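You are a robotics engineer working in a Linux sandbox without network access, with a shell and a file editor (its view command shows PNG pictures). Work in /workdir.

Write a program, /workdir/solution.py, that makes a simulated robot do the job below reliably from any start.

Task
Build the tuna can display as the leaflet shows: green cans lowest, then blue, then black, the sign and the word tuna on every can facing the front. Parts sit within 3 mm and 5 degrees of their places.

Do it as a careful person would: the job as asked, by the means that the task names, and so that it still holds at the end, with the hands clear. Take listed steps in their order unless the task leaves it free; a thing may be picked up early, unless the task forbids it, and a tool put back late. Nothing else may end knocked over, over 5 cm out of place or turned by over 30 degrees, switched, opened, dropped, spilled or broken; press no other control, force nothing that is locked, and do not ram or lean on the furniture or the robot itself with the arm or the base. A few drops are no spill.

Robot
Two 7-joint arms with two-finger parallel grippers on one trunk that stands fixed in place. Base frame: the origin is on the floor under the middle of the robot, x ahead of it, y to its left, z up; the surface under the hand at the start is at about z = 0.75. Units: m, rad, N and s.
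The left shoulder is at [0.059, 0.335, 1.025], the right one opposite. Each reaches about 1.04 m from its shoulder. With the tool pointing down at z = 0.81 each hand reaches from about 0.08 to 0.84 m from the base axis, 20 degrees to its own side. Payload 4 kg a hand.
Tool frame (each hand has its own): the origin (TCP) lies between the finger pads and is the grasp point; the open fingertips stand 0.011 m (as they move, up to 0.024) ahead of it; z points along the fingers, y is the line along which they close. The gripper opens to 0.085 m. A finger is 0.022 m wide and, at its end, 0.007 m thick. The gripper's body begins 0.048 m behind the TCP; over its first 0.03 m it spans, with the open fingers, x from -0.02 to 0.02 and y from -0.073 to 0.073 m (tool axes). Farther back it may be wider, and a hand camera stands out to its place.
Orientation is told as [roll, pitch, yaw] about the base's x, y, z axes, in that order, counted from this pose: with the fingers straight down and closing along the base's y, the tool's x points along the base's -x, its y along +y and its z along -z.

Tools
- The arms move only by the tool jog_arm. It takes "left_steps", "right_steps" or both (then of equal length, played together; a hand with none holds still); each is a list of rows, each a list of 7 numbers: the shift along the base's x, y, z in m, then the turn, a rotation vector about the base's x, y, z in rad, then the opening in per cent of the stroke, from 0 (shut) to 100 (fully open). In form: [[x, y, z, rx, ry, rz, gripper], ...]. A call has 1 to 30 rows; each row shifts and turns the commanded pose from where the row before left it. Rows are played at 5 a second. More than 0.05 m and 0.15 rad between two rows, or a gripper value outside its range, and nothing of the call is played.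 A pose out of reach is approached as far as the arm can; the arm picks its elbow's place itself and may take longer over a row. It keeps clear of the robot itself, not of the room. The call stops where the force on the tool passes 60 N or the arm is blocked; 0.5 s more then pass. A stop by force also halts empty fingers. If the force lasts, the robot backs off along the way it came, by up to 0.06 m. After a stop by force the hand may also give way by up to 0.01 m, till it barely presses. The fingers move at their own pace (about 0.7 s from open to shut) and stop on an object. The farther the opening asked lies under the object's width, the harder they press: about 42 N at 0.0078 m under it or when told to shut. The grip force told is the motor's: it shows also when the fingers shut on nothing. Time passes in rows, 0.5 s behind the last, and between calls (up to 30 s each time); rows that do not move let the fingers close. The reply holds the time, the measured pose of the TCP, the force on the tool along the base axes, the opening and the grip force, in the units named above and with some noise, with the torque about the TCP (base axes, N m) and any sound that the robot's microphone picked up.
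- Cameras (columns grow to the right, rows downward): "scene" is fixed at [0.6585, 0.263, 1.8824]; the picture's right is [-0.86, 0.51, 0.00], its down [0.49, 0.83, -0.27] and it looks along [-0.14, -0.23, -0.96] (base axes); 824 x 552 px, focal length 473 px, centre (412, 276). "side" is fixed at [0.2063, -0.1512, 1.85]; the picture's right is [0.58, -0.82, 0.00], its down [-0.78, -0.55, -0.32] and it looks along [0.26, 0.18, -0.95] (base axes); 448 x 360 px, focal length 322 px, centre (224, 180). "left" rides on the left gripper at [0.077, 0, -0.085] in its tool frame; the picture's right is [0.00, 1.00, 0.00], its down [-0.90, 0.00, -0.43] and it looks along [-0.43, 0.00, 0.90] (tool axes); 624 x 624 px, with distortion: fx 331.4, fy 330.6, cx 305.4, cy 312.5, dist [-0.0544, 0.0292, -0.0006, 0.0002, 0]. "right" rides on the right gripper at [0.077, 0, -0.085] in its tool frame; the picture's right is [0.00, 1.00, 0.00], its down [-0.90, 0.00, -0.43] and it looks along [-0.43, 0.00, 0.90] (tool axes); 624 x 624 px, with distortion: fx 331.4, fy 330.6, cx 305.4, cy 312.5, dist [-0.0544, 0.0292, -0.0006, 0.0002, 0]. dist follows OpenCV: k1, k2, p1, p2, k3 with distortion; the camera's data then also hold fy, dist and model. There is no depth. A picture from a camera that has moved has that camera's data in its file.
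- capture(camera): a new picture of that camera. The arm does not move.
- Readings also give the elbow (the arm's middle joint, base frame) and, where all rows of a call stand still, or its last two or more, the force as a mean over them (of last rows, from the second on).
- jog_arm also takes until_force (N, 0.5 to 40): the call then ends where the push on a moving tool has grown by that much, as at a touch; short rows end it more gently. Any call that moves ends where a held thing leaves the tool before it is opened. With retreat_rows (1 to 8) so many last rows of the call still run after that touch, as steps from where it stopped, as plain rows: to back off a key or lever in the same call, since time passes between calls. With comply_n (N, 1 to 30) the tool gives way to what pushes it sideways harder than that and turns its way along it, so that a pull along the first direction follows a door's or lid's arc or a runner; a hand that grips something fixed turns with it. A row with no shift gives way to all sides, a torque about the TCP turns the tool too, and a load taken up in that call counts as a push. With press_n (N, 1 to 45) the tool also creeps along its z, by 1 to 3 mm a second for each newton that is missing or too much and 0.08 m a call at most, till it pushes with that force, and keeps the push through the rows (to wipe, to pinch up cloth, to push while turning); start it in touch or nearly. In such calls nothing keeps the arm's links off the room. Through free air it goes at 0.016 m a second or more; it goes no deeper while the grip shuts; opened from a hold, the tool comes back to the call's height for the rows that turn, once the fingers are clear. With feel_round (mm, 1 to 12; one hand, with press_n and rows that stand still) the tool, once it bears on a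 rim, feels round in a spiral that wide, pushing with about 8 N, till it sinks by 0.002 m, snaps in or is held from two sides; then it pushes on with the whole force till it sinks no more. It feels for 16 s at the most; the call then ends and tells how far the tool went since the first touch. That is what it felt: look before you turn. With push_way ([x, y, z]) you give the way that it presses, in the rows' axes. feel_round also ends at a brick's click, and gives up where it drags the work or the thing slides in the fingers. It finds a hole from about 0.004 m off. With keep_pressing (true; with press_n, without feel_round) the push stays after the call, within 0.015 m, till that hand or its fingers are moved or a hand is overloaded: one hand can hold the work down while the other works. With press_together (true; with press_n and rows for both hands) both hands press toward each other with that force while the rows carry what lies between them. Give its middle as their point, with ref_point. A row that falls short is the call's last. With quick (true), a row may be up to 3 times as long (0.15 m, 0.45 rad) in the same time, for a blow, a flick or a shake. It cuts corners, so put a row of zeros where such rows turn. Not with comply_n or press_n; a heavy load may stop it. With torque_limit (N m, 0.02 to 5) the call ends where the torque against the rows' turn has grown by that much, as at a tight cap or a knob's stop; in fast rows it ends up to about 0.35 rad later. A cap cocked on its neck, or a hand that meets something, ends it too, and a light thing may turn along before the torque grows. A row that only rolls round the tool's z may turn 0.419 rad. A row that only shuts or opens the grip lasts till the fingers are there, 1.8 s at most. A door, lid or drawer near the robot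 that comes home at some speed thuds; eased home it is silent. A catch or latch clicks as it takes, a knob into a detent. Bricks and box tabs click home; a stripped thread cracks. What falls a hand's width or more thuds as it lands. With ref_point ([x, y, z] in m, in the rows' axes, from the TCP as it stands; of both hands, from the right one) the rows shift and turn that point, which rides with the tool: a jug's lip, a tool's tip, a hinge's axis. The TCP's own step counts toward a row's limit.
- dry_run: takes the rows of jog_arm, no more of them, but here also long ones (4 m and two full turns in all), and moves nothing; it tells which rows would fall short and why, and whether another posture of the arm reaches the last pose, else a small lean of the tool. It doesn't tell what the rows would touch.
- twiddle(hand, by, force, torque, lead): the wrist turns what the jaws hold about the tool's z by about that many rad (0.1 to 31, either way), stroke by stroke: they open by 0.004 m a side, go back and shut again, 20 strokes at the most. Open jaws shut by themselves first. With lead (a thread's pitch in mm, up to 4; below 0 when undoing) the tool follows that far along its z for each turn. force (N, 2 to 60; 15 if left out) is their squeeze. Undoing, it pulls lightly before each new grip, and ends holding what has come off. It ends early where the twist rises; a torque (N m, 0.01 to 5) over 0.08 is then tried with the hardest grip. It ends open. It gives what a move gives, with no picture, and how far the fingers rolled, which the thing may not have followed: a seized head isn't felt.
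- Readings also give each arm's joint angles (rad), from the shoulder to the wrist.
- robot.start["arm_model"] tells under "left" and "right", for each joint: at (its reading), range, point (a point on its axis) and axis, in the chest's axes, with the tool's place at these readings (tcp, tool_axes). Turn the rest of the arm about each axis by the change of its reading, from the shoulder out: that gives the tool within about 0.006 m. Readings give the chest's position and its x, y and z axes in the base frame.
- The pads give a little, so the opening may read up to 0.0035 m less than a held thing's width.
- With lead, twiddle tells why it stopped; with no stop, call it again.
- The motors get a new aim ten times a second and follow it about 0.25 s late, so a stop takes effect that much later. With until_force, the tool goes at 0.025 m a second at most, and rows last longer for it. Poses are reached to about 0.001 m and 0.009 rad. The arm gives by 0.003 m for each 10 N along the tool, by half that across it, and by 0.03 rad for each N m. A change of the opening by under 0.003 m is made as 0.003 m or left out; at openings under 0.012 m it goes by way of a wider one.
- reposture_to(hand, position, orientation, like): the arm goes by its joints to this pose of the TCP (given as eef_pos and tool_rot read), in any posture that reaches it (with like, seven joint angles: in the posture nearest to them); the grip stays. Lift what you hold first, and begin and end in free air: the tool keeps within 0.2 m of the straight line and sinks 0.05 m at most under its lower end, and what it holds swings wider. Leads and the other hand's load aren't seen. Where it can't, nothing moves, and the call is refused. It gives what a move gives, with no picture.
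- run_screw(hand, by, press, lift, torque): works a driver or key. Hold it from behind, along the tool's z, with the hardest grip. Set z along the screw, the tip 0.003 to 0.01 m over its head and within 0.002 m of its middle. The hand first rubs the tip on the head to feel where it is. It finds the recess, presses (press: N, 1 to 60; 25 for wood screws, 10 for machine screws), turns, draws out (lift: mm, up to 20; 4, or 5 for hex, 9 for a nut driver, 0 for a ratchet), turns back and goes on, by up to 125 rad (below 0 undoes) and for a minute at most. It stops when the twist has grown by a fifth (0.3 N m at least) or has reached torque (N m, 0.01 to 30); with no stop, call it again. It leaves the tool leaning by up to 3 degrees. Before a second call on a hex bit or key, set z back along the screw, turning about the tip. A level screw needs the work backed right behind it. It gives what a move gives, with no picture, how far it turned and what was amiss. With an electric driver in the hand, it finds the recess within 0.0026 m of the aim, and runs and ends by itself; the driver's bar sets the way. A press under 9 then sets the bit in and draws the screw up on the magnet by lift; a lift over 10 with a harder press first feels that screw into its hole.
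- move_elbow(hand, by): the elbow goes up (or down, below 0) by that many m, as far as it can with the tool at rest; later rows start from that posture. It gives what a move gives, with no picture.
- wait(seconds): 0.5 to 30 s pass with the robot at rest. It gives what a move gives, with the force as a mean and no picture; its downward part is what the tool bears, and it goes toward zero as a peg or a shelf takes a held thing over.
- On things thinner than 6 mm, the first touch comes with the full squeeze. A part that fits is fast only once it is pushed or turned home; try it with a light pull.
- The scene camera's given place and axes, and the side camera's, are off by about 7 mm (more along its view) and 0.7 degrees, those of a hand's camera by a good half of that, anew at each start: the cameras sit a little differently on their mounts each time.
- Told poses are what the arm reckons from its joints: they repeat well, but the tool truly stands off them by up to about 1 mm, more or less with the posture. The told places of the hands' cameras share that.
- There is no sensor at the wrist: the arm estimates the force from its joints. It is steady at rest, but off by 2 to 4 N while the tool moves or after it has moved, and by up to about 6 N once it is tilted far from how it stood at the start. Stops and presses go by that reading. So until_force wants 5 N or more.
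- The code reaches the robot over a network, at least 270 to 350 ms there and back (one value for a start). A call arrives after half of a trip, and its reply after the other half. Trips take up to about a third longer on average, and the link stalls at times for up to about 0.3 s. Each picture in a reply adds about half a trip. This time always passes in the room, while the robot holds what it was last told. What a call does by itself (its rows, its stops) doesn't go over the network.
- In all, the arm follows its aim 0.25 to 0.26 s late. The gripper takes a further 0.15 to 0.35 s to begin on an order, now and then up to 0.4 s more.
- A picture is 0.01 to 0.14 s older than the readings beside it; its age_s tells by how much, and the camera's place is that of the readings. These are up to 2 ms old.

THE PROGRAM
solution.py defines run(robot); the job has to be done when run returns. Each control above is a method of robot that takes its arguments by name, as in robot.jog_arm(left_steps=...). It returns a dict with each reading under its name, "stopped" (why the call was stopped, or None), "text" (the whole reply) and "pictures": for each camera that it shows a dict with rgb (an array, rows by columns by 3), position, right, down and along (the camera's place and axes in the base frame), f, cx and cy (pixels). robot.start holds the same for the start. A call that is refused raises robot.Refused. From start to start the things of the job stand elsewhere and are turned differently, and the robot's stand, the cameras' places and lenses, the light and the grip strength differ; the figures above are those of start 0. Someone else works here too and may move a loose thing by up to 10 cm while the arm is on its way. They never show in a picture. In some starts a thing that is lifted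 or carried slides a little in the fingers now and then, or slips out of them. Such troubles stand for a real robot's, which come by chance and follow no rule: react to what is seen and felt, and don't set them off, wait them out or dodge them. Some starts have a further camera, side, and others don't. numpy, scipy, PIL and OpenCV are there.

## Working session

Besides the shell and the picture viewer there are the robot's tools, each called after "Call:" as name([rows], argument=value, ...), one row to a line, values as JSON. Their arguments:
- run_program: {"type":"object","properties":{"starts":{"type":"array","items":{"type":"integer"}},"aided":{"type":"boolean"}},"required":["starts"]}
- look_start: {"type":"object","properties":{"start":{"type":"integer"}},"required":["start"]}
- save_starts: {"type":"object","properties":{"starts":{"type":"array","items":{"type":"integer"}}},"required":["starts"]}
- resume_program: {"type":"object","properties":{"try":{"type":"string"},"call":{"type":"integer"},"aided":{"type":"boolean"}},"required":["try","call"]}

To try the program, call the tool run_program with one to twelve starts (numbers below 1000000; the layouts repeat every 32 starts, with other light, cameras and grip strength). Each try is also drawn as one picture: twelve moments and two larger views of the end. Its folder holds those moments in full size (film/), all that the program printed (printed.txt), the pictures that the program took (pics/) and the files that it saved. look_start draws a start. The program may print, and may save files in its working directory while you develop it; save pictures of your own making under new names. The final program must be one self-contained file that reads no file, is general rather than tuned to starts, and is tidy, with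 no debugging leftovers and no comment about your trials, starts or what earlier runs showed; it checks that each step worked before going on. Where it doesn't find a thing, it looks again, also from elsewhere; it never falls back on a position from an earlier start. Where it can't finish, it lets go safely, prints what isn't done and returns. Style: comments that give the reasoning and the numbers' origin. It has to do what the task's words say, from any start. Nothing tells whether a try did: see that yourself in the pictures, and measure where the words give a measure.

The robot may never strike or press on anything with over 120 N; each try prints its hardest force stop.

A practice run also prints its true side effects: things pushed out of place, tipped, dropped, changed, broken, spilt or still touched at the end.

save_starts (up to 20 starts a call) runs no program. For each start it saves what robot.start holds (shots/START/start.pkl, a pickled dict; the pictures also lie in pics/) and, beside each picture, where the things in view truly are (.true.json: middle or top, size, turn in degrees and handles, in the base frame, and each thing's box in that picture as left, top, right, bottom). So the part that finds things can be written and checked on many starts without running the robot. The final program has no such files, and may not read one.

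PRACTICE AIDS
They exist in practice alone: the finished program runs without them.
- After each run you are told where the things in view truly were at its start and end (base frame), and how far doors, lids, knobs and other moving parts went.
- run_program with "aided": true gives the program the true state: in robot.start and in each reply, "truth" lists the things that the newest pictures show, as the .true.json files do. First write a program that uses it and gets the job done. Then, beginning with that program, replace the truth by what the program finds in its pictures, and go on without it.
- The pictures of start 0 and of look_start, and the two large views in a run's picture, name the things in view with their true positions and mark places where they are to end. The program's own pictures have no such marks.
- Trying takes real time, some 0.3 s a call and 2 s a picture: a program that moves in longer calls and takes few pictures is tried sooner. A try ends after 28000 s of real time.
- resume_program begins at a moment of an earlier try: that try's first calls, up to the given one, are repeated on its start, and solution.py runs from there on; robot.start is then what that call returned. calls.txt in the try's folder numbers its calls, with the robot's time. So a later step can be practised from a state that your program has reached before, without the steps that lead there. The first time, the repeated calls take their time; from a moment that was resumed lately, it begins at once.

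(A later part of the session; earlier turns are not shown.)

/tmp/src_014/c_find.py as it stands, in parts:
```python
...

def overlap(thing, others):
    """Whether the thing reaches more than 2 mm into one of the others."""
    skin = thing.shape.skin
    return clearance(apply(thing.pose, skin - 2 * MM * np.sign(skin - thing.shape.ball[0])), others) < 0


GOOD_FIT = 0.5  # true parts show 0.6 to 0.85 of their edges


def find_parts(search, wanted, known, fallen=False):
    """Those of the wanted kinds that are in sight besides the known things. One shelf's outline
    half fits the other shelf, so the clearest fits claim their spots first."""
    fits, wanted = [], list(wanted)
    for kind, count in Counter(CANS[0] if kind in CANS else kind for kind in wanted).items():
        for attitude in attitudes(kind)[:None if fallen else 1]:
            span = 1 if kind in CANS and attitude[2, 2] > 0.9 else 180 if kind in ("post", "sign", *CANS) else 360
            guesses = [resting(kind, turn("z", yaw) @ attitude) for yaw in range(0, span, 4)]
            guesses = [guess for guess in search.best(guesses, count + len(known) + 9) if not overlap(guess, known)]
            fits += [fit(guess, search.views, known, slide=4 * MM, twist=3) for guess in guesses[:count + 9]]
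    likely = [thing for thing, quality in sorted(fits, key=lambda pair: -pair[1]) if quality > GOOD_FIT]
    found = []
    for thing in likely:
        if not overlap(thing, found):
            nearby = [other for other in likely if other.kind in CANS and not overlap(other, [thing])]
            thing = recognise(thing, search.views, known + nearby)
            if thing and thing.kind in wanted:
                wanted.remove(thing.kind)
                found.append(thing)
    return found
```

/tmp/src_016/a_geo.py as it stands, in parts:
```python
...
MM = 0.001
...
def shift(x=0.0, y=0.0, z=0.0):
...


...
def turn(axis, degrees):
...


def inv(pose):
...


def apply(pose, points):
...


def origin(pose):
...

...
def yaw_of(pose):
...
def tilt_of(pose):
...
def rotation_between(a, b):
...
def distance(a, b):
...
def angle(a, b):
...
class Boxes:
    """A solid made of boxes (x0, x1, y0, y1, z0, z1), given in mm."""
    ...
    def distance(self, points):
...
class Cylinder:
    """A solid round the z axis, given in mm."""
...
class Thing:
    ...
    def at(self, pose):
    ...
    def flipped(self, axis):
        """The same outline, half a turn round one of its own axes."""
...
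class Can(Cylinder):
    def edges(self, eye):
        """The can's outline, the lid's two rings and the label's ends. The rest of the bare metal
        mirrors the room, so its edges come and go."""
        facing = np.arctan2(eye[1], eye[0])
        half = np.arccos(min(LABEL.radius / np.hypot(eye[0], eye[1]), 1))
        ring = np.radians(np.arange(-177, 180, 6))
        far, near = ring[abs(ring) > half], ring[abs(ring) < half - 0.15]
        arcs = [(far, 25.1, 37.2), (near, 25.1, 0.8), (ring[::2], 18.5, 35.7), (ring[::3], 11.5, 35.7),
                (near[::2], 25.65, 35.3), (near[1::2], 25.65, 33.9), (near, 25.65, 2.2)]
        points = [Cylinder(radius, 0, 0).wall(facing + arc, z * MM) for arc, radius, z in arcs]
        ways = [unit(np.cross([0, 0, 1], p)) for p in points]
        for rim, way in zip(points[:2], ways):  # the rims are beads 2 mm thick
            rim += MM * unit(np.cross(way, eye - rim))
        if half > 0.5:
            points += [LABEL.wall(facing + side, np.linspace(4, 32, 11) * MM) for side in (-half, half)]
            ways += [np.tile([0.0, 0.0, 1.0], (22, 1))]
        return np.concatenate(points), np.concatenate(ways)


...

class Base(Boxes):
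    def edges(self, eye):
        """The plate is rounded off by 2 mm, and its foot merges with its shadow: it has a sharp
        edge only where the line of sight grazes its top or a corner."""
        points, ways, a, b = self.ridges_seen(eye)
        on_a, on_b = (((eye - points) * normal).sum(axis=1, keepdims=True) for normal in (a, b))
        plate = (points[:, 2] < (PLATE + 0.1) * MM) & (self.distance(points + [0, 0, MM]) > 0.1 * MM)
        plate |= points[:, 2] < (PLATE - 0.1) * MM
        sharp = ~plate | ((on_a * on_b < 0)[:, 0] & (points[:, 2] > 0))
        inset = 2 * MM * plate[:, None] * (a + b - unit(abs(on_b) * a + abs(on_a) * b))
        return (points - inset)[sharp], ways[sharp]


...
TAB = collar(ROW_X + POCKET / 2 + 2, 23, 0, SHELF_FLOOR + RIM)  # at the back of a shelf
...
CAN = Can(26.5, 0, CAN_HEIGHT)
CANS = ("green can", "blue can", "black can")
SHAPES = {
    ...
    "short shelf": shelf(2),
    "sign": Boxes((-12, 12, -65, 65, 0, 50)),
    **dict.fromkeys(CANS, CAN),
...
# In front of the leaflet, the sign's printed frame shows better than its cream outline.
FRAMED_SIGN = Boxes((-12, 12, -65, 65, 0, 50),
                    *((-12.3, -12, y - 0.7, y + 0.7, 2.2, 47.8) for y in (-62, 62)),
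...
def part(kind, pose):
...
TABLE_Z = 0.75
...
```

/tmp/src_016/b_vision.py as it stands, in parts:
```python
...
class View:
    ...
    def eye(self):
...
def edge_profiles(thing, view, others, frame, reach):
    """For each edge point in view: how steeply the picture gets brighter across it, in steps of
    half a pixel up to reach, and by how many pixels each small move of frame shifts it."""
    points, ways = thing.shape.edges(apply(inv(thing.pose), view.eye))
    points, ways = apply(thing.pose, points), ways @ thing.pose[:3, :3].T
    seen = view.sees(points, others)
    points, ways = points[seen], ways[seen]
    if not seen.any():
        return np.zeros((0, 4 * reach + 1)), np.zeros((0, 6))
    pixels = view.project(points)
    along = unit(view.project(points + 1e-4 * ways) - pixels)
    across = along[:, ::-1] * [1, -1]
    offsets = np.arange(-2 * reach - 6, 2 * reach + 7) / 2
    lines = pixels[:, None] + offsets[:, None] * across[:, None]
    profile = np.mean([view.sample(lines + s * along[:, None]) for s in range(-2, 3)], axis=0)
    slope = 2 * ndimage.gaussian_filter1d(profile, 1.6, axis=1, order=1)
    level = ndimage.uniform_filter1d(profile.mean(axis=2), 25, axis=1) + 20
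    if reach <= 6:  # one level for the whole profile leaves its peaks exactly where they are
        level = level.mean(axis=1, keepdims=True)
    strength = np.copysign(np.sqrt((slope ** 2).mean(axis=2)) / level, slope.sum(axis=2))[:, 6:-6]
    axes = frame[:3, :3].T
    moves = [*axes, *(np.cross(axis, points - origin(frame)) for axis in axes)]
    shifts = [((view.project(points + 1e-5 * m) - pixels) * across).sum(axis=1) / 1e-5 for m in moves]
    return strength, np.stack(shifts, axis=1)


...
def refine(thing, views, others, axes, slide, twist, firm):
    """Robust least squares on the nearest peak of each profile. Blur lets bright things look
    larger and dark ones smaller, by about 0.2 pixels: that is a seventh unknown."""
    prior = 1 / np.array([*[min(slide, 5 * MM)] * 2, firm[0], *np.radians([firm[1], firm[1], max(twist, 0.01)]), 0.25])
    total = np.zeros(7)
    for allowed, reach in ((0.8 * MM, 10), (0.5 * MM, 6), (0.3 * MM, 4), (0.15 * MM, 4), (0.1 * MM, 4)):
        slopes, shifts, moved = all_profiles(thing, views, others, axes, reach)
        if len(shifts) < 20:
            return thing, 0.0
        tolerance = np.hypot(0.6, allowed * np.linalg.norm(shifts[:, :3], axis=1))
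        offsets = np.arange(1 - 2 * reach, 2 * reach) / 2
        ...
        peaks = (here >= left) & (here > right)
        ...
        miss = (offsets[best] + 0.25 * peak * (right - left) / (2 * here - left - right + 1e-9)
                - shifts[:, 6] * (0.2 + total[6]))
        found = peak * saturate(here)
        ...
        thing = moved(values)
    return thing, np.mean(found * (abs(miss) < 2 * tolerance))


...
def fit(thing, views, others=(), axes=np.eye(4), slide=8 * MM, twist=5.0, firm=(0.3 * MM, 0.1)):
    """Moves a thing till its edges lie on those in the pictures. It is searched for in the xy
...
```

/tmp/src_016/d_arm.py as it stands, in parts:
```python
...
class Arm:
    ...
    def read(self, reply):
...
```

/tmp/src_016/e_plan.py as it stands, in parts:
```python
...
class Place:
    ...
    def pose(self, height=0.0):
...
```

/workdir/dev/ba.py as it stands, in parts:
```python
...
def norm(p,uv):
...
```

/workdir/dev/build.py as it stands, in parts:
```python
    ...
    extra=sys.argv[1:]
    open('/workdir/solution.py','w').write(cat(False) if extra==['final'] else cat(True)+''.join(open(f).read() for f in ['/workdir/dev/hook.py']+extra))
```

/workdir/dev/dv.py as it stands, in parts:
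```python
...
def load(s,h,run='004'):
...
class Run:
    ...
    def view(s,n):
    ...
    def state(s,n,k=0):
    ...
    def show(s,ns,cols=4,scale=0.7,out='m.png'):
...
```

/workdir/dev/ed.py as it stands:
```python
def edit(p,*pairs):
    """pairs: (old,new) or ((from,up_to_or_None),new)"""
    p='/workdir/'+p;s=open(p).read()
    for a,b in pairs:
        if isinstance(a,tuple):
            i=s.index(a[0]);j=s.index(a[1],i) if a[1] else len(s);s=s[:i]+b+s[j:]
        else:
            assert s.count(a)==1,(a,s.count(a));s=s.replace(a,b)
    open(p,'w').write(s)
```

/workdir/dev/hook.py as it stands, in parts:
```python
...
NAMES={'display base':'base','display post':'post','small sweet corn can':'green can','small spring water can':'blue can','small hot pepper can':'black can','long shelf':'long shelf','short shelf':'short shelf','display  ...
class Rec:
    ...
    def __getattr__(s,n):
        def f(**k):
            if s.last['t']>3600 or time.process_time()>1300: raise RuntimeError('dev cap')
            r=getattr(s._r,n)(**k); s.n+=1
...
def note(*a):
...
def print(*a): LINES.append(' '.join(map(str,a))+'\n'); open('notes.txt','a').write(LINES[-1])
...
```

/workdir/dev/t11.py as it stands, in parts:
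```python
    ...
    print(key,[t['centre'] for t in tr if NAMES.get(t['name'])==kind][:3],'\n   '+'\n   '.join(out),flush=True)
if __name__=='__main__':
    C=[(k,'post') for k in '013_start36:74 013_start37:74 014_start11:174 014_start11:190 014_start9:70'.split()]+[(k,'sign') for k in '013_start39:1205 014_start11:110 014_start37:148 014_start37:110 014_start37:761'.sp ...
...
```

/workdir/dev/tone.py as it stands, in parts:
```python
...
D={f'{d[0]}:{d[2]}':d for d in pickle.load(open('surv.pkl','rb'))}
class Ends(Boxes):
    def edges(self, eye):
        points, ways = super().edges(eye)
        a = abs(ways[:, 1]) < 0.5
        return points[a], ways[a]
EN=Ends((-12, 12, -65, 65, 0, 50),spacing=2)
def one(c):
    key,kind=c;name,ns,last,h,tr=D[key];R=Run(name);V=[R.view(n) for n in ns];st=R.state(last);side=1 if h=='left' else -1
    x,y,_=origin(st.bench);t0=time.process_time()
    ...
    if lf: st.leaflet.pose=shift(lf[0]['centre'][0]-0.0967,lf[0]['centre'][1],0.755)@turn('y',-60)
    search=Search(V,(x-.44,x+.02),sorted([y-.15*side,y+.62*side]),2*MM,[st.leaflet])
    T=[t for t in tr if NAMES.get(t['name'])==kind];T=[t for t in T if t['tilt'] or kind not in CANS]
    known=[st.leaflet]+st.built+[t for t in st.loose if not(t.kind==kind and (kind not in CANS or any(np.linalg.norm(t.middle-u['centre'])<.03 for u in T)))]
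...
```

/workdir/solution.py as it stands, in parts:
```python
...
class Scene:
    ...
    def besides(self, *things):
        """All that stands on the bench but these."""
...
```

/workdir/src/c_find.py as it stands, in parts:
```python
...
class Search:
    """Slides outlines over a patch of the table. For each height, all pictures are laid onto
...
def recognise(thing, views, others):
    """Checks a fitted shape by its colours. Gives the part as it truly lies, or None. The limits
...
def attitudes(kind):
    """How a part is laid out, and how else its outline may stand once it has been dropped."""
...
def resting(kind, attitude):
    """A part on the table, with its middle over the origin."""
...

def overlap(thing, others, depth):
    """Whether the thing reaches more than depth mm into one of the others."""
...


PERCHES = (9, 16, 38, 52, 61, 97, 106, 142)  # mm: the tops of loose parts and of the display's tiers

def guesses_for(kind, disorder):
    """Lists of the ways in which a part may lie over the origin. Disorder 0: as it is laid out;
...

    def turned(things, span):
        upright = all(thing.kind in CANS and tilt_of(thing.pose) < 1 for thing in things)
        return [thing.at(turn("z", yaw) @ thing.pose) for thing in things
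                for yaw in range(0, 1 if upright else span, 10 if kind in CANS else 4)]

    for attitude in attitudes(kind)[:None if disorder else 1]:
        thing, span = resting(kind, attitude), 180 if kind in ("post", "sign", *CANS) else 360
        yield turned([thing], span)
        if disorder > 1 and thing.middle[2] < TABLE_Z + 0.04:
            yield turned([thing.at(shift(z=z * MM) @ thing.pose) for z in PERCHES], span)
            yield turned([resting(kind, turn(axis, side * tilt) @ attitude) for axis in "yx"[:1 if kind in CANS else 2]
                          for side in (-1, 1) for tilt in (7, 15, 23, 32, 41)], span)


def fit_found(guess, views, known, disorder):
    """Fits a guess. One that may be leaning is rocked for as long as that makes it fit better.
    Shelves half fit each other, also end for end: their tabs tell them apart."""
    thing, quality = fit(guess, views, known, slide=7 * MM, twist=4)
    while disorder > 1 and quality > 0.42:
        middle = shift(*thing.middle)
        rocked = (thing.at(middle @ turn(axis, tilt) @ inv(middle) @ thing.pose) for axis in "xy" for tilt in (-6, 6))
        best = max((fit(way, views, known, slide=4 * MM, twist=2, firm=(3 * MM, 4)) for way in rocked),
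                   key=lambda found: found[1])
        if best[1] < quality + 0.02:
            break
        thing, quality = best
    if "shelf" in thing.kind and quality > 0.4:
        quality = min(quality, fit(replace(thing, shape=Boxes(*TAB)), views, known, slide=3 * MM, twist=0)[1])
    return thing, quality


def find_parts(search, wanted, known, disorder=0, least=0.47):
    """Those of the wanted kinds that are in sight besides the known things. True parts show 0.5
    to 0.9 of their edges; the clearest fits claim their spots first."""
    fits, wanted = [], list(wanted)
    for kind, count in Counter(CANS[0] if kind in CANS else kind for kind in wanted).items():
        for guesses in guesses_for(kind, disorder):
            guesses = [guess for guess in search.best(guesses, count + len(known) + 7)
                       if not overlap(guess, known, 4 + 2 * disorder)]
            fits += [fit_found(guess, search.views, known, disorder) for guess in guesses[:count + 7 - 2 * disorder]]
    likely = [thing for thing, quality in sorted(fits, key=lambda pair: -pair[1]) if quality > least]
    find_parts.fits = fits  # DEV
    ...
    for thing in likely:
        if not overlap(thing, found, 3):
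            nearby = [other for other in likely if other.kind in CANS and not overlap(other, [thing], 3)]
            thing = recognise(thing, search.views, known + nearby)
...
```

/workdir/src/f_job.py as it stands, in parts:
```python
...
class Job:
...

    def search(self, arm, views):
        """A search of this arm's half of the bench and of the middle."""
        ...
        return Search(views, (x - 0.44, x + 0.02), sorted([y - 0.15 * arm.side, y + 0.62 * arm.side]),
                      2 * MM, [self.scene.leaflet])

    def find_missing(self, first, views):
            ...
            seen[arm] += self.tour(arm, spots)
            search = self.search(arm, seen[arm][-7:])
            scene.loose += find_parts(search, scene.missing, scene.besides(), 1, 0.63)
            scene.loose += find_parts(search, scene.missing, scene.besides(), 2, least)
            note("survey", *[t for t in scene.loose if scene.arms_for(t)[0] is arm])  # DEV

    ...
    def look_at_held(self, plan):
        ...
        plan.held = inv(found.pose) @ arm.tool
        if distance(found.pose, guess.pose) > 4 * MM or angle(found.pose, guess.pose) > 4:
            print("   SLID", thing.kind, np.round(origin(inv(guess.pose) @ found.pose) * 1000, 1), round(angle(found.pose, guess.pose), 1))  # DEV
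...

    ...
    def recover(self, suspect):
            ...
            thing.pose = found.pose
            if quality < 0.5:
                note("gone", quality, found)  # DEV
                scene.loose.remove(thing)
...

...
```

View /workdir/dev/m.png

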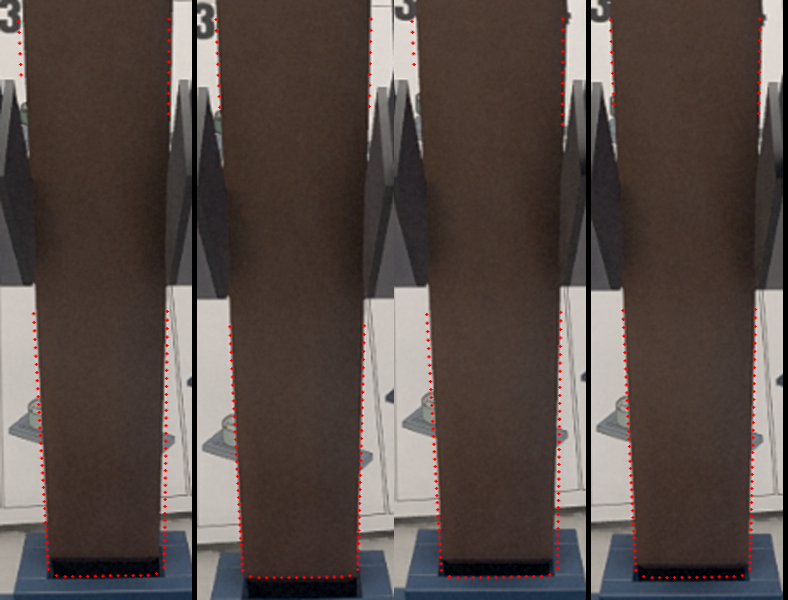

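```bash
cd /workdir/dev && cat > tlin.py <<'E'
from replay import *
import b_vision as B
from multiprocessing import Pool
src=open('../src/b_vision.py').read()
def variant(g,bias,sd):
    s=src.replace("    slope = 2 * ndimage.gaussian_filter1d(profile, 1.6, axis=1, order=1)\n",
    f"    mean=profile.mean(axis=1,keepdims=True)+1\n    lin=profile if reach>6 else mean*(profile/mean)**{g}/{g}\n    slope = 2 * ndimage.gaussian_filter1d(lin, 1.6, axis=1, order=1)\n").replace('(0.2 + total[6])',f'({bias} + total[6])').replace('max(twist, 0.01)]), 0.25]',f'max(twist, 0.01)]), {sd}]').replace("    return thing, np.mean(found *","    refine.b=total[6]\n    return thing, np.mean(found *")
    d={};exec(s,d);return d
VS=[variant(1,.2,.25),variant(2.2,0,.25),variant(2.2,0,.05)]
def one(name):
    R=Run(name);out=[]
    for i,c in enumerate(R.states):
        if c[2]=='centred' and c[7][0][0]=='post':
            e=R.states[i+1]
            if e[2]!='held': continue
            v=R.view(e[1]);k=int(v.name=='right');held=inv(c[7][0][1])@c[6][k][1];pose=e[6][k][1]@inv(held)
            if tilt_of(pose)>10 or not v.truth: continue
            K=[part(*t) for t in e[4]];g=part('post',pose);pads=v.tool@turn('x',90);T=[t for t in v.truth if 'post' in t['name']][0]
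            r=[]
            for d in VS:
                f,q=d['fit'](g,[v],K,pads,5*MM,3,(.5*MM,.4));f,q=d['refine'](f,[v],K,pads,5*MM,3,(.5*MM,.4))
                r.append([np.degrees(rotation_between(np.eye(4),inv(pose)@f.pose))[1],origin(inv(pose)@f.pose)[0]*1000,d['refine'].b])
            print(name,T['tilt'],*np.array(r),flush=True);out.append(r)
    return out
if __name__=='__main__':
    with Pool(2) as p: r=np.array(sum(p.map(one,[d.split('/')[-1] for d in sorted(glob.glob('../runs/01[34678]*'))],1),[]))
    print(np.median(r,0),r.std(0))
E
OMP_NUM_THREADS=1 python3 tlin.py
```

```text
014_start11 1 [0.32 0.27 0.  ] [ 0.28 -0.67 -0.  ] [ 0.28 -0.67 -0.  ]
014_start10 180 [ 0.3   0.65 -0.  ] [ 0.19  0.47 -0.  ] [ 0.19  0.46 -0.  ]
014_start36 1 [ 0.61 -0.09  0.  ] [ 0.6 -0.6 -0. ] [ 0.6 -0.6 -0. ]
014_start37 0 [-0.14 -0.25  0.  ] [-0.18 -0.69  0.  ] [-0.18 -0.68  0.  ]
014_start39 0 [ 0.17 -0.01  0.  ] [ 0.06 -0.15  0.  ] [ 0.06 -0.15  0.  ]
014_start9 0 [0.01 0.31 0.  ] [-0.02 -0.14  0.  ] [-0.02 -0.14  0.  ]
016_start2 0 [-0.2  -1.06 -0.  ] [-0.24 -1.25 -0.  ] [-0.24 -1.25 -0.  ]
016_start36 0 [ 0.11 -0.67 -0.  ] [ 0.2  -1.09 -0.  ] [ 0.2 -1.1 -0. ]
016_start37 0 [-0.19 -0.1   0.  ] [-0.09 -0.46  0.  ] [-0.1  -0.46  0.  ]
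017_start2 180 [-0.14 -0.52 -0.  ] [-0.08 -0.71 -0.  ] [-0.07 -0.71 -0.  ]
016_start9 0 [-0.15 -0.59 -0.  ] [-0.14 -1.02 -0.  ] [-0.14 -1.03 -0.  ]
017_start33 0 [0.02 0.76 0.  ] [ 0.12 -0.06  0.  ] [ 0.13 -0.05  0.  ]
018_start4 0 [-0.13  0.38  0.  ] [-0.62 -0.86  0.  ] [-0.66 -0.89  0.  ]
018_start32 2 [-2.86  2.75  0.  ] [-2.83  2.54  0.  ] [-2.84  2.54  0.  ]
018_start5 0 [-0.31 -0.01 -0.  ] [-0.12 -0.48 -0.  ] [-0.12 -0.48 -0.  ]
018_start8 0 [-0.27 -0.92  0.01] [-0.38 -0.95  0.  ] [-0.38 -0.95  0.  ]
[[-0.13 -0.05  0.  ]
 [-0.09 -0.63 -0.  ]
 [-0.09 -0.63 -0.  ]] [[0.73 0.86 0.  ]
 [0.73 0.87 0.  ]
 [0.73 0.87 0.  ]]
```

```bash
cd /workdir/dev && python3 - <<'E'
from ed import edit
edit('src/a_geo.py',
(("        arcs = [(far, 25.1, 37.2)","        points = [Cylinder(radius"),
"""        lid_seen, bottom_seen = eye[2] > self.top, eye[2] < self.bottom
        arcs = [(far if lid_seen else near, 25.1, 37.2), (far if bottom_seen else near, 25.1, 0.8),
                (near[::2], 25.65, 35.3), (near[1::2], 25.65, 33.9), (near, 25.65, 2.2)]
        if lid_seen:
            arcs += [(ring[::2], 18.5, 35.7), (ring[::3], 11.5, 35.7)]
"""),
("class Base(Boxes):",'''class Ends(Boxes):
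    def edges(self, eye):
        """Only those that run across its length."""
        points, ways = super().edges(eye)
        return points[ways[:, 1] == 0], ways[ways[:, 1] == 0]


class Base(Boxes):'''),
('''    "sign": Boxes((-12, 12, -65, 65, 0, 50)),''','''    "sign": Boxes(SIGN),'''),
("FRAMED_SIGN = Boxes((-12, 12, -65, 65, 0, 50),","FRAMED_SIGN = Boxes(SIGN,"),
("CANS = (\"green can\"","SIGN = (-12, 12, -65, 65, 0, 50)\nCANS = (\"green can\""))
edit('src/c_find.py',
(("    def turned(things, span):","def find_parts("),'''    def turned(things, span):
        upright = all(thing.kind in CANS and tilt_of(thing.pose) < 1 for thing in things)
        return [thing.at(turn("z", yaw) @ thing.pose) for thing in things
                for yaw in range(0, 1 if upright else span, 10 if kind in CANS else 4 + 2 * (disorder > 1))]

    for attitude in attitudes(kind)[:None if disorder else 1]:
        thing, span = resting(kind, attitude), 360 if "shelf" in kind or kind == "base" else 180
        yield turned([thing], span)
        if disorder > 1 and thing.middle[2] < TABLE_Z + 0.04:
            yield turned([thing.at(shift(z=z * MM) @ thing.pose) for z in PERCHES], span)
            yield turned([resting(kind, turn("z", -way) @ turn("y", tilt) @ turn("z", way) @ attitude)
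                          for way in range(0, 360, 180 if kind in CANS else 45) for tilt in (7, 15, 23, 32, 41)], span)


def fit_found(guess, views, known, disorder):
    """Fits a guess. A fallen can may have its lid at either end. What may be leaning is rocked
    for as long as that makes it fit better."""

    def best(guesses, **limits):
        return max((fit(way, views, known, **limits) for way in guesses), key=lambda found: found[1])

    ways = [guess, guess.flipped("x")] if disorder and guess.kind in CANS else [guess]
    thing, quality = best(ways, slide=7 * MM, twist=4)
    while disorder > 1 and quality > 0.3:
        middle = shift(*thing.middle)
        rocked = best((thing.at(middle @ turn(axis, tilt) @ inv(middle) @ thing.pose)
                       for axis in "xy" for tilt in (-6, 6)), slide=4 * MM, twist=2, firm=(3 * MM, 4))
        if rocked[1] < quality + 0.02:
            break
        thing, quality = rocked
    return thing, credit(thing, quality, views, known)


def credit(thing, quality, views, known):
    """How far a fit of this quality can be trusted. Long edges fit many a line, and the shelves
    half fit each other: a shelf's tab and the sign's ends tell more. A true post fits to 0.9."""
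    if thing.kind == "post":
        return quality - 0.2
    if quality > 0.3 and "shelf" in thing.kind:
        return min(quality, fit(replace(thing, shape=Boxes(*TAB)), views, known, slide=3 * MM, twist=0)[1])
    if quality > 0.3 and thing.kind == "sign":
        return (quality + fit(replace(thing, shape=Ends(SIGN, spacing=2)), views, known, slide=MM, twist=0)[1]) / 2
    return quality


'''))
edit('src/f_job.py',
("        if distance(found.pose, guess.pose) > 4 * MM or angle(found.pose, guess.pose) > 4:","        if distance(found.pose, guess.pose) > 2 * MM or angle(found.pose, guess.pose) > 1.8:"))
edit('dev/tone.py',("2*MM,[st.leaflet])","float(os.environ.get('STEP',3))*MM,[st.leaflet])"),
("if __name__","C+=[(f'018_start8:{n}','long shelf') for n in (480,514)]+[(k,'long shelf') for k in D if k.startswith('018_start5:') and 452<int(k.split(':')[1])<660 and D[k][3]=='left']+[('018_start5:997','blue can')]\nif __name__"),
("T=[t for t in T if t['tilt'] or kind not in CANS]","T=[t for t in T if t['tilt'] or kind not in CANS]"))
E
grep -n "survey" ../runs/018_start8/notes.txt | cut -c1-20 | tr '\n' ' '; OMP_NUM_THREADS=1 timeout 570 python3 tone.py
```

```text
6:74/74 t127 survey  8:92/92 t168 survey  36:198/195 t399 surv 81:322/319 t658 surv 134:483/480 t992 sur 136:500/500 t1039 su 138:515/515 t1090 su 140:530/530 t1141 su 142:544/544 t1190 su 144:559/559 t1242 su 152:617/613 t1381 su 154:635/635 t1432 su 156:651/651 t1484 su 158:667/667 t1538 su 160:682/682 t1590 su 162:696/696 t1639 su 165:731/728 t1727 su 167:748/748 t1776 su 169:764/764 t1829 su 171:780/780 t1883 su 173:796/796 t1939 su 175:812/812 t1994 su 016_start37:273 sign [90] 31s 
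016_start37:255 sign [90] 37s TRUE q0.71 e2 tilt89 ends0.79
016_start37:347 sign [90] 30s 
016_start37:287 sign [90] 45s TRUE q0.74 e1 tilt90 ends0.73 | false q0.44 [0.51 0.07 0.78] ends0.39
016_start37:381 sign [90] 51s TRUE q0.86 e2 tilt90 ends0.85
016_start37:395 sign [90] 42s TRUE q0.81 e1 tilt90 ends0.83
016_start37:499 sign [90] 42s TRUE q0.86 e2 tilt90 ends0.84
016_start37:1088 sign [90] 43s TRUE q0.71 e2 tilt89 ends0.76
014_start37:1241 sign [180] 32s TRUE q0.88 e2 tilt180 ends0.89
016_start37:1199 sign [77] 65s TRUE q0.84 e2 tilt77 ends0.85 | false q0.42 [ 0.53 -0.08  0.81] ends0.36
014_start9:799 sign [90] 51s TRUE q0.90 e1 tilt90 ends0.92
014_start9:835 sign [90] 42s TRUE q0.81 e2 tilt90 ends0.82
016_start2:401 sign [90] 43s TRUE q0.87 e1 tilt90 ends0.84
016_start2:246 sign [90] 86s TRUE q0.87 e1 tilt90 ends0.85 | false q0.57 [ 0.52 -0.01  0.77] ends0.53
016_start9:420 sign [90] 49s TRUE q0.77 e1 tilt90 ends0.79
016_start36:267 sign [90] 72s TRUE q0.85 e1 tilt90 ends0.85 | false q0.56 [ 0.57 -0.13  0.78] ends0.52
013_start11:74 sign [0] 39s false q0.58 [0.59 0.01 0.88] ends0.63 | false q0.54 [ 0.53 -0.06  0.77] ends0.47 | false q0.45 [ 0.58 -0.    0.9 ] ends0.40
014_start37:761 black can [17] 47s TRUE q0.70 e6 tilt13
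013_start37:92 sign [0] 110s TRUE q0.69 e5 tilt10 ends0.67
013_start10:853 long shelf [54] 29s 
016_start37:381 short shelf [0] 27s 
```

```bash
cd /workdir/dev && grep -n "survey" ../runs/018_start5/notes.txt | cut -d: -f2 | cut -c1-9 | head -14 | tr '\n' ' '; OMP_NUM_THREADS=1 timeout 570 python3 tone.py "018_start8:480,long shelf" "018_start8:515,long shelf" "018_start8:544,long shelf" "018_start5:997,blue can" $(python3 -c "
import pickle
print(*[f'{d[0]}:{d[2]},long_shelf' for d in pickle.load(open('surv.pkl','rb')) if 0])") "018_start5:489,long shelf" "018_start5:588,long shelf" "018_start5:587,long shelf" "018_start5:589,long shelf" "016_start37:395,long shelf" "016_start37:395,green can"
```

```text
74/74 t12 92/92 t16 204/201 t 307/304 t 492/489 t 592/589 t 609/609 t 625/625 t 641/641 t 797/794 t 905/902 t 945/942 t 1000/997  1017/1017 018_start8:480 long shelf [30] 33s 
018_start8:515 long shelf [30] 50s 
018_start8:544 long shelf [30] 66s 
018_start5:997 blue can [180] 55s TRUE q0.68 e1 tilt180
018_start5:589 long shelf [10] 31s 
016_start37:395 long shelf [0] 21s 
016_start37:395 green can [] 20s 
018_start5:489 long shelf [11] 144s TRUE q0.69 e1 tilt11
```

```bash
cd /workdir/dev && cat > t37.py <<'E'
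from tone import *
def two(c):
    key,kind,step=c;name,ns,last,h,tr=D[key];R=Run(name);V=[R.view(n) for n in ns];st=R.state(last);side=1 if h=='left' else -1
    x,y,_=origin(st.bench);t0=time.process_time()
    se=Search(V,(x-.44,x+.02),sorted([y-.15*side,y+.62*side]),step*MM,[st.leaflet])
    T=[t for t in tr if NAMES.get(t['name'])==kind];c=np.array(T[-1]['centre'])
    K=[st.leaflet]+st.built+[t for t in st.loose if t.kind!=kind];out=[f'{key} {step} {c} {T[-1]["yaw"]+90}']
    for i,G in enumerate(guesses_for(kind,2)):
        B=se.best(G,100);sc=se.last;ok=[k for k,b in enumerate(B) if not overlap(b,K,8) or np.linalg.norm(b.middle-c)<.03];n=0
        for r,k in enumerate(ok):
            b=B[k]
            if np.linalg.norm(b.middle-c)<.03 and n<2:
                n+=1;f,q=fit(b,V,K,slide=7*MM,twist=4);f2,q2=fit(b,V,K,slide=7*MM,twist=4,firm=(3*MM,4));f3,q3=fit_found(b,V,K,2)
                out.append(f'  list{i} rank{r} {[o.kind for o in K if overlap(b,[o],8)]} score{sc[k]:.2f} top{sc[ok[0]]:.2f} {np.round((b.middle-c)*1000)} yaw{yaw_of(b.pose):.0f} {b.pose[2,:3]} q{q:.2f} loose{q2:.2f} rocked{q3:.2f} {fit(f3,V,K,slide=MM,twist=0)[1]:.2f} {f3.pose[2,:3]} rec{recognise(f3,V,K) is not None}')
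    print('\n'.join(out),f'{time.process_time()-t0:.0f}s',flush=True)
if __name__=='__main__':
    with Pool(2) as p: p.map(two,[(k,'long shelf',s) for k in ('018_start8:480','018_start8:515','018_start5:589','018_start5:625') for s in (3,)],1)
    R=Run('018_start5');R.show(D['018_start5:589'][1][:4],4,.6)
E
OMP_NUM_THREADS=1 python3 t37.py
```

```text
018_start8:480 3 [0.59 0.04 0.79] -18.0
  list2 rank23 ['base', 'post', 'green can', 'green can'] score0.15 top0.20 [-16. -21. -13.] yaw47 [-0.18  0.18  0.97] q0.21 loose0.21 rocked0.21 0.21 [-0.18  0.18  0.97] recTrue
  list2 rank28 ['base', 'post', 'green can'] score0.14 top0.20 [ 23.  -9. -13.] yaw-11 [-0.18 -0.18  0.97] q0.22 loose0.33 rocked0.22 0.22 [-0.18 -0.18  0.97] recTrue 29s
018_start8:515 3 [0.59 0.04 0.79] -18.0
  list1 rank0 ['base', 'green can'] score0.24 top0.24 [ 11. -12. -16.] yaw-18 [0. 0. 1.] q0.28 loose0.32 rocked0.28 0.29 [-0.  0.  1.] recTrue
  list1 rank1 ['base', 'post', 'green can', 'green can'] score0.22 top0.24 [-25.   3. -16.] yaw168 [0. 0. 1.] q0.34 loose0.38 rocked0.00 0.52 [-0.26  0.28  0.92] recTrue
  list2 rank0 ['green can', 'green can'] score0.40 top0.40 [ 2. -0. -3.] yaw-22 [-0.28 -0.28  0.92] q0.51 loose0.52 rocked0.76 0.82 [-0.4  -0.3   0.87] recTrue 74s
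018_start5:589 3 [0.62 0.15 0.76] 8.0
  list0 rank0 ['base'] score0.37 top0.37 [-28.  -4.  -9.] yaw-168 [0. 0. 1.] q0.47 loose0.57 rocked0.19 0.60 [-0.11  0.01  0.99] recTrue
  list0 rank1 ['base'] score0.35 top0.37 [ 5.  2. -9.] yaw12 [0. 0. 1.] q0.48 loose0.56 rocked0.71 0.80 [-0.18  0.01  0.98] recTrue
  list1 rank0 ['base'] score0.39 top0.39 [5. 5. 0.] yaw12 [0. 0. 1.] q0.52 loose0.53 rocked0.69 0.79 [-0.19  0.01  0.98] recTrue
  list2 rank0 ['base'] score0.46 top0.46 [-1.  2.  0.] yaw6 [-0.09 -0.09  0.99] q0.46 loose0.51 rocked0.67 0.69 [-0.16  0.03  0.99] recTrue 107s
018_start5:625 3 [0.62 0.15 0.76] 8.0
  list0 rank0 ['base'] score0.43 top0.43 [ 8.  2. -9.] yaw12 [0. 0. 1.] q0.55 loose0.58 rocked0.76 0.83 [-0.18  0.    0.98] recTrue
  list1 rank0 ['base'] score0.41 top0.41 [ 2. -1.  0.] yaw12 [0. 0. 1.] q0.59 loose0.61 rocked0.76 0.83 [-0.18 -0.    0.98] recTrue
  list2 rank0 ['base'] score0.49 top0.49 [-1.  2.  0.] yaw6 [-0.09 -0.09  0.99] q0.54 loose0.60 rocked0.73 0.74 [-0.18 -0.04  0.98] recTrue 87s
```

View /workdir/dev/m.png

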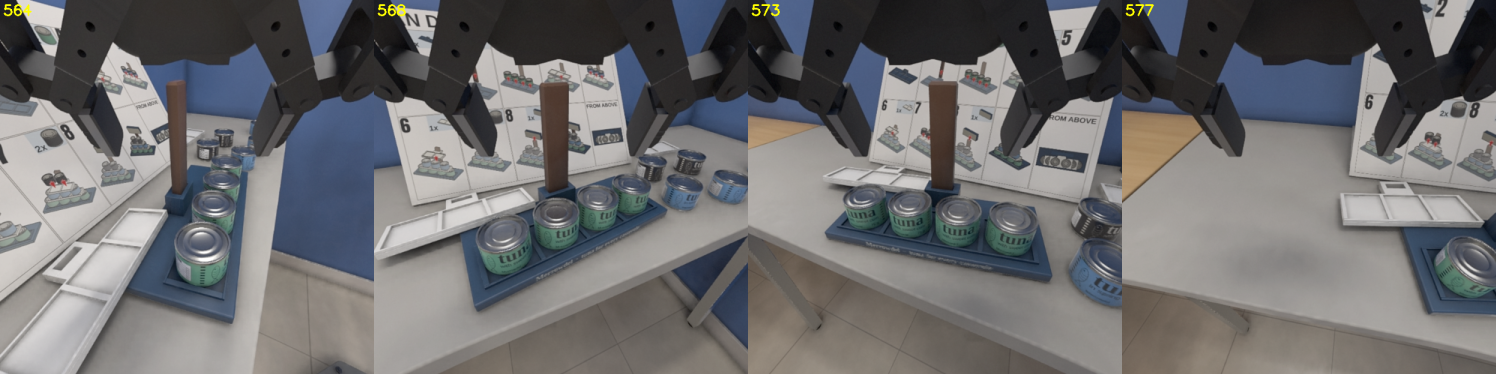

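```bash
cd /workdir/dev && grep -n "overlap(" ../src/*.py && python3 - <<'E'
from ed import edit
edit('src/c_find.py',
(("def overlap(","PERCHES ="),'''def overlap(thing, others):
    """The share of a thing's surface that lies over 4 mm deep in the others."""
    skin = thing.shape.skin
    points = apply(thing.pose, skin - 4 * MM * np.sign(skin - thing.shape.ball[0]))
    return sum((other.shape.distance(apply(inv(other.pose), points)) < 0).mean() for other in others)


'''),
("if not overlap(guess, known, 4 + 2 * disorder)]","if overlap(guess, known) <= 0.15 * (disorder > 1)]"),
("    likely = [thing for thing, quality in sorted(fits, key=lambda pair: -pair[1]) if quality > least]",
"    fits.sort(key=lambda pair: -pair[1])\n    likely = [thing for thing, quality in fits if quality > least and overlap(thing, known) < 0.05]"),
("overlap(thing, found, 3)","overlap(thing, found)"),("overlap(other, [thing], 3)","overlap(other, [thing])"),
("while disorder > 1 and quality > 0.3:","while disorder > 1 and quality > 0.38:"))
E
cat > t.sh <<'E'
export OMP_NUM_THREADS=1
python3 tone.py "018_start8:515,long shelf" "018_start8:544,long shelf" "018_start5:589,long shelf" "018_start5:997,blue can" "014_start37:761,black can" 013_start11:74,sign 016_start2:246,sign 016_start36:267,sign 016_start37:1088,sign 016_start37:395,sign "016_start37:395,long shelf" "016_start37:381,short shelf" "016_start37:395,green can" "016_start37:381,blue can" 016_start37:381,post > tone.out 2>&1
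python3 tsurv.py 013_start36 013_start37 014_start11 014_start37 014_start9:70 016_start9:70 > tsurv.out 2>&1
E
bash t.sh; cat tone.out tsurv.out
```

```text
../src/c_find.py:214:def overlap(thing, others, depth):
../src/c_find.py:279:                       if not overlap(guess, known, 4 + 2 * disorder)]
../src/c_find.py:285:        if not overlap(thing, found, 3):
../src/c_find.py:286:            nearby = [other for other in likely if other.kind in CANS and not overlap(other, [thing], 3)]
Still running in the background as job /tmp/bash_jobs.1000/a61ed389c3fa (pid 8601).
```

```bash
cd /workdir/dev && cat tone.out tsurv.out
```

```text
018_start8:515 long shelf [30] 55s TRUE q0.76 e1 tilt30
018_start8:544 long shelf [30] 75s TRUE q0.68 e1 tilt29 | false q0.47 [ 0.57 -0.02  0.8 ]
018_start5:997 blue can [180] 31s TRUE q0.68 e1 tilt180
014_start37:761 black can [17] 24s TRUE q0.70 e6 tilt13
013_start11:74 sign [0] 38s false q0.55 [ 0.59 -0.04  0.8 ] ends0.67 | false q0.54 [ 0.53 -0.06  0.77] ends0.47 | false q0.45 [ 0.58 -0.    0.9 ] ends0.40
018_start5:589 long shelf [10] 121s TRUE q0.69 e1 tilt11
016_start36:267 sign [90] 56s TRUE q0.85 e1 tilt90 ends0.85 | false q0.56 [ 0.57 -0.13  0.78] ends0.52
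016_start2:246 sign [90] 69s TRUE q0.87 e1 tilt90 ends0.85 | false q0.57 [ 0.52 -0.01  0.77] ends0.53
016_start37:1088 sign [90] 30s TRUE q0.71 e2 tilt89 ends0.76
016_start37:395 sign [90] 34s TRUE q0.81 e1 tilt90 ends0.83
016_start37:395 long shelf [0] 30s 
016_start37:395 green can [] 20s 
016_start37:381 blue can [] 23s 
016_start37:381 short shelf [0] 88s 
016_start37:381 post [0] 36s 
013_start37 92 OFF sign [ 1.  -3.5 -0.1] -3 tilt0
013_start37 110 OFF sign [-2.2 -2.2 -0.2] -0 tilt0
014_start11 110 OFF sign [ 3.9 -0.5  0.1] 0 tilt0
014_start37 92 OFF sign [-2.3 -1.7 -0.2] -0 tilt0
014_start37 148 OFF short shelf [-3.7 -0.8  0.2] -1 tilt0 OFF sign [ 2.4 -2.9  0. ] -1 tilt0
014_start37 110 OFF sign [ 2.5 -3.   0.1] -1 tilt0
014_start37 761 OFF black can [ 2.3 -5.  -7. ] -7 tilt17 OFF sign [ 2.4 -2.9  0. ] -1 tilt0
014_start37 1018 OFF sign [-2.4 -1.6 -0.2] -0 tilt0
014_start37 1056 OFF sign [-2.3 -1.6 -0.2] -0 tilt0
e can [0.65 0.66 0.69 0.85]
k can [0.57 0.64 0.68 0.74]
n can [0.61 0.64 0.7  0.84]
post [0.91 0.91 0.93 0.95]
shelf [0.66 0.67 0.74 0.82]
sign [0.43 0.44 0.66 0.87]
time 23.447650396342855
```

```bash
cd /workdir/dev && python3 - <<'E'
from ed import edit
edit('src/f_job.py',
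("            if quality < 0.5:\n                note(\"gone\"","            if credit(found, quality, views, scene.besides(thing)) < 0.47:\n                note(\"gone\""),
("    def search(self, arm, views):","    def search(self, arm, views, step=2 * MM):"),
("                      2 * MM, [self.scene.leaflet])","                      step, [self.scene.leaflet])"),
("""            search = self.search(arm, seen[arm][-7:])
            scene.loose += find_parts(search, scene.missing, scene.besides(), 1, 0.63)
            scene.loose += find_parts(search, scene.missing, scene.besides(), 2, least)
""","""            fine, coarse = (self.search(arm, seen[arm][-7:], step) for step in (2 * MM, 3 * MM))
            scene.loose += find_parts(fine, scene.missing, scene.besides(), 1, 0.63)
            scene.loose += find_parts(coarse, scene.missing, scene.besides(), 2, least)
"""))
edit('dev/hook.py',("s.last['t']>3600 or time.process_time()>1300","s.last['t']>3800 or time.process_time()>1500"),("[-600:]","[-300:]"))
E
cd .. && python3 dev/build.py && grep -n "^MODE" solution.py; cat dev/build.py
```

```text
2109:MODE=None
import sys,re,glob
def cat(dev):
    return ''.join(''.join(l for l in open(f) if '# DEV' not in l or (dev and not l.startswith('from '))) for f in sorted(glob.glob('/workdir/src/*.py')))
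if __name__=='__main__':
    extra=sys.argv[1:]
    open('/workdir/solution.py','w').write(cat(False) if extra==['final'] else cat(True)+''.join(open(f).read() for f in ['/workdir/dev/hook.py']+extra))
```

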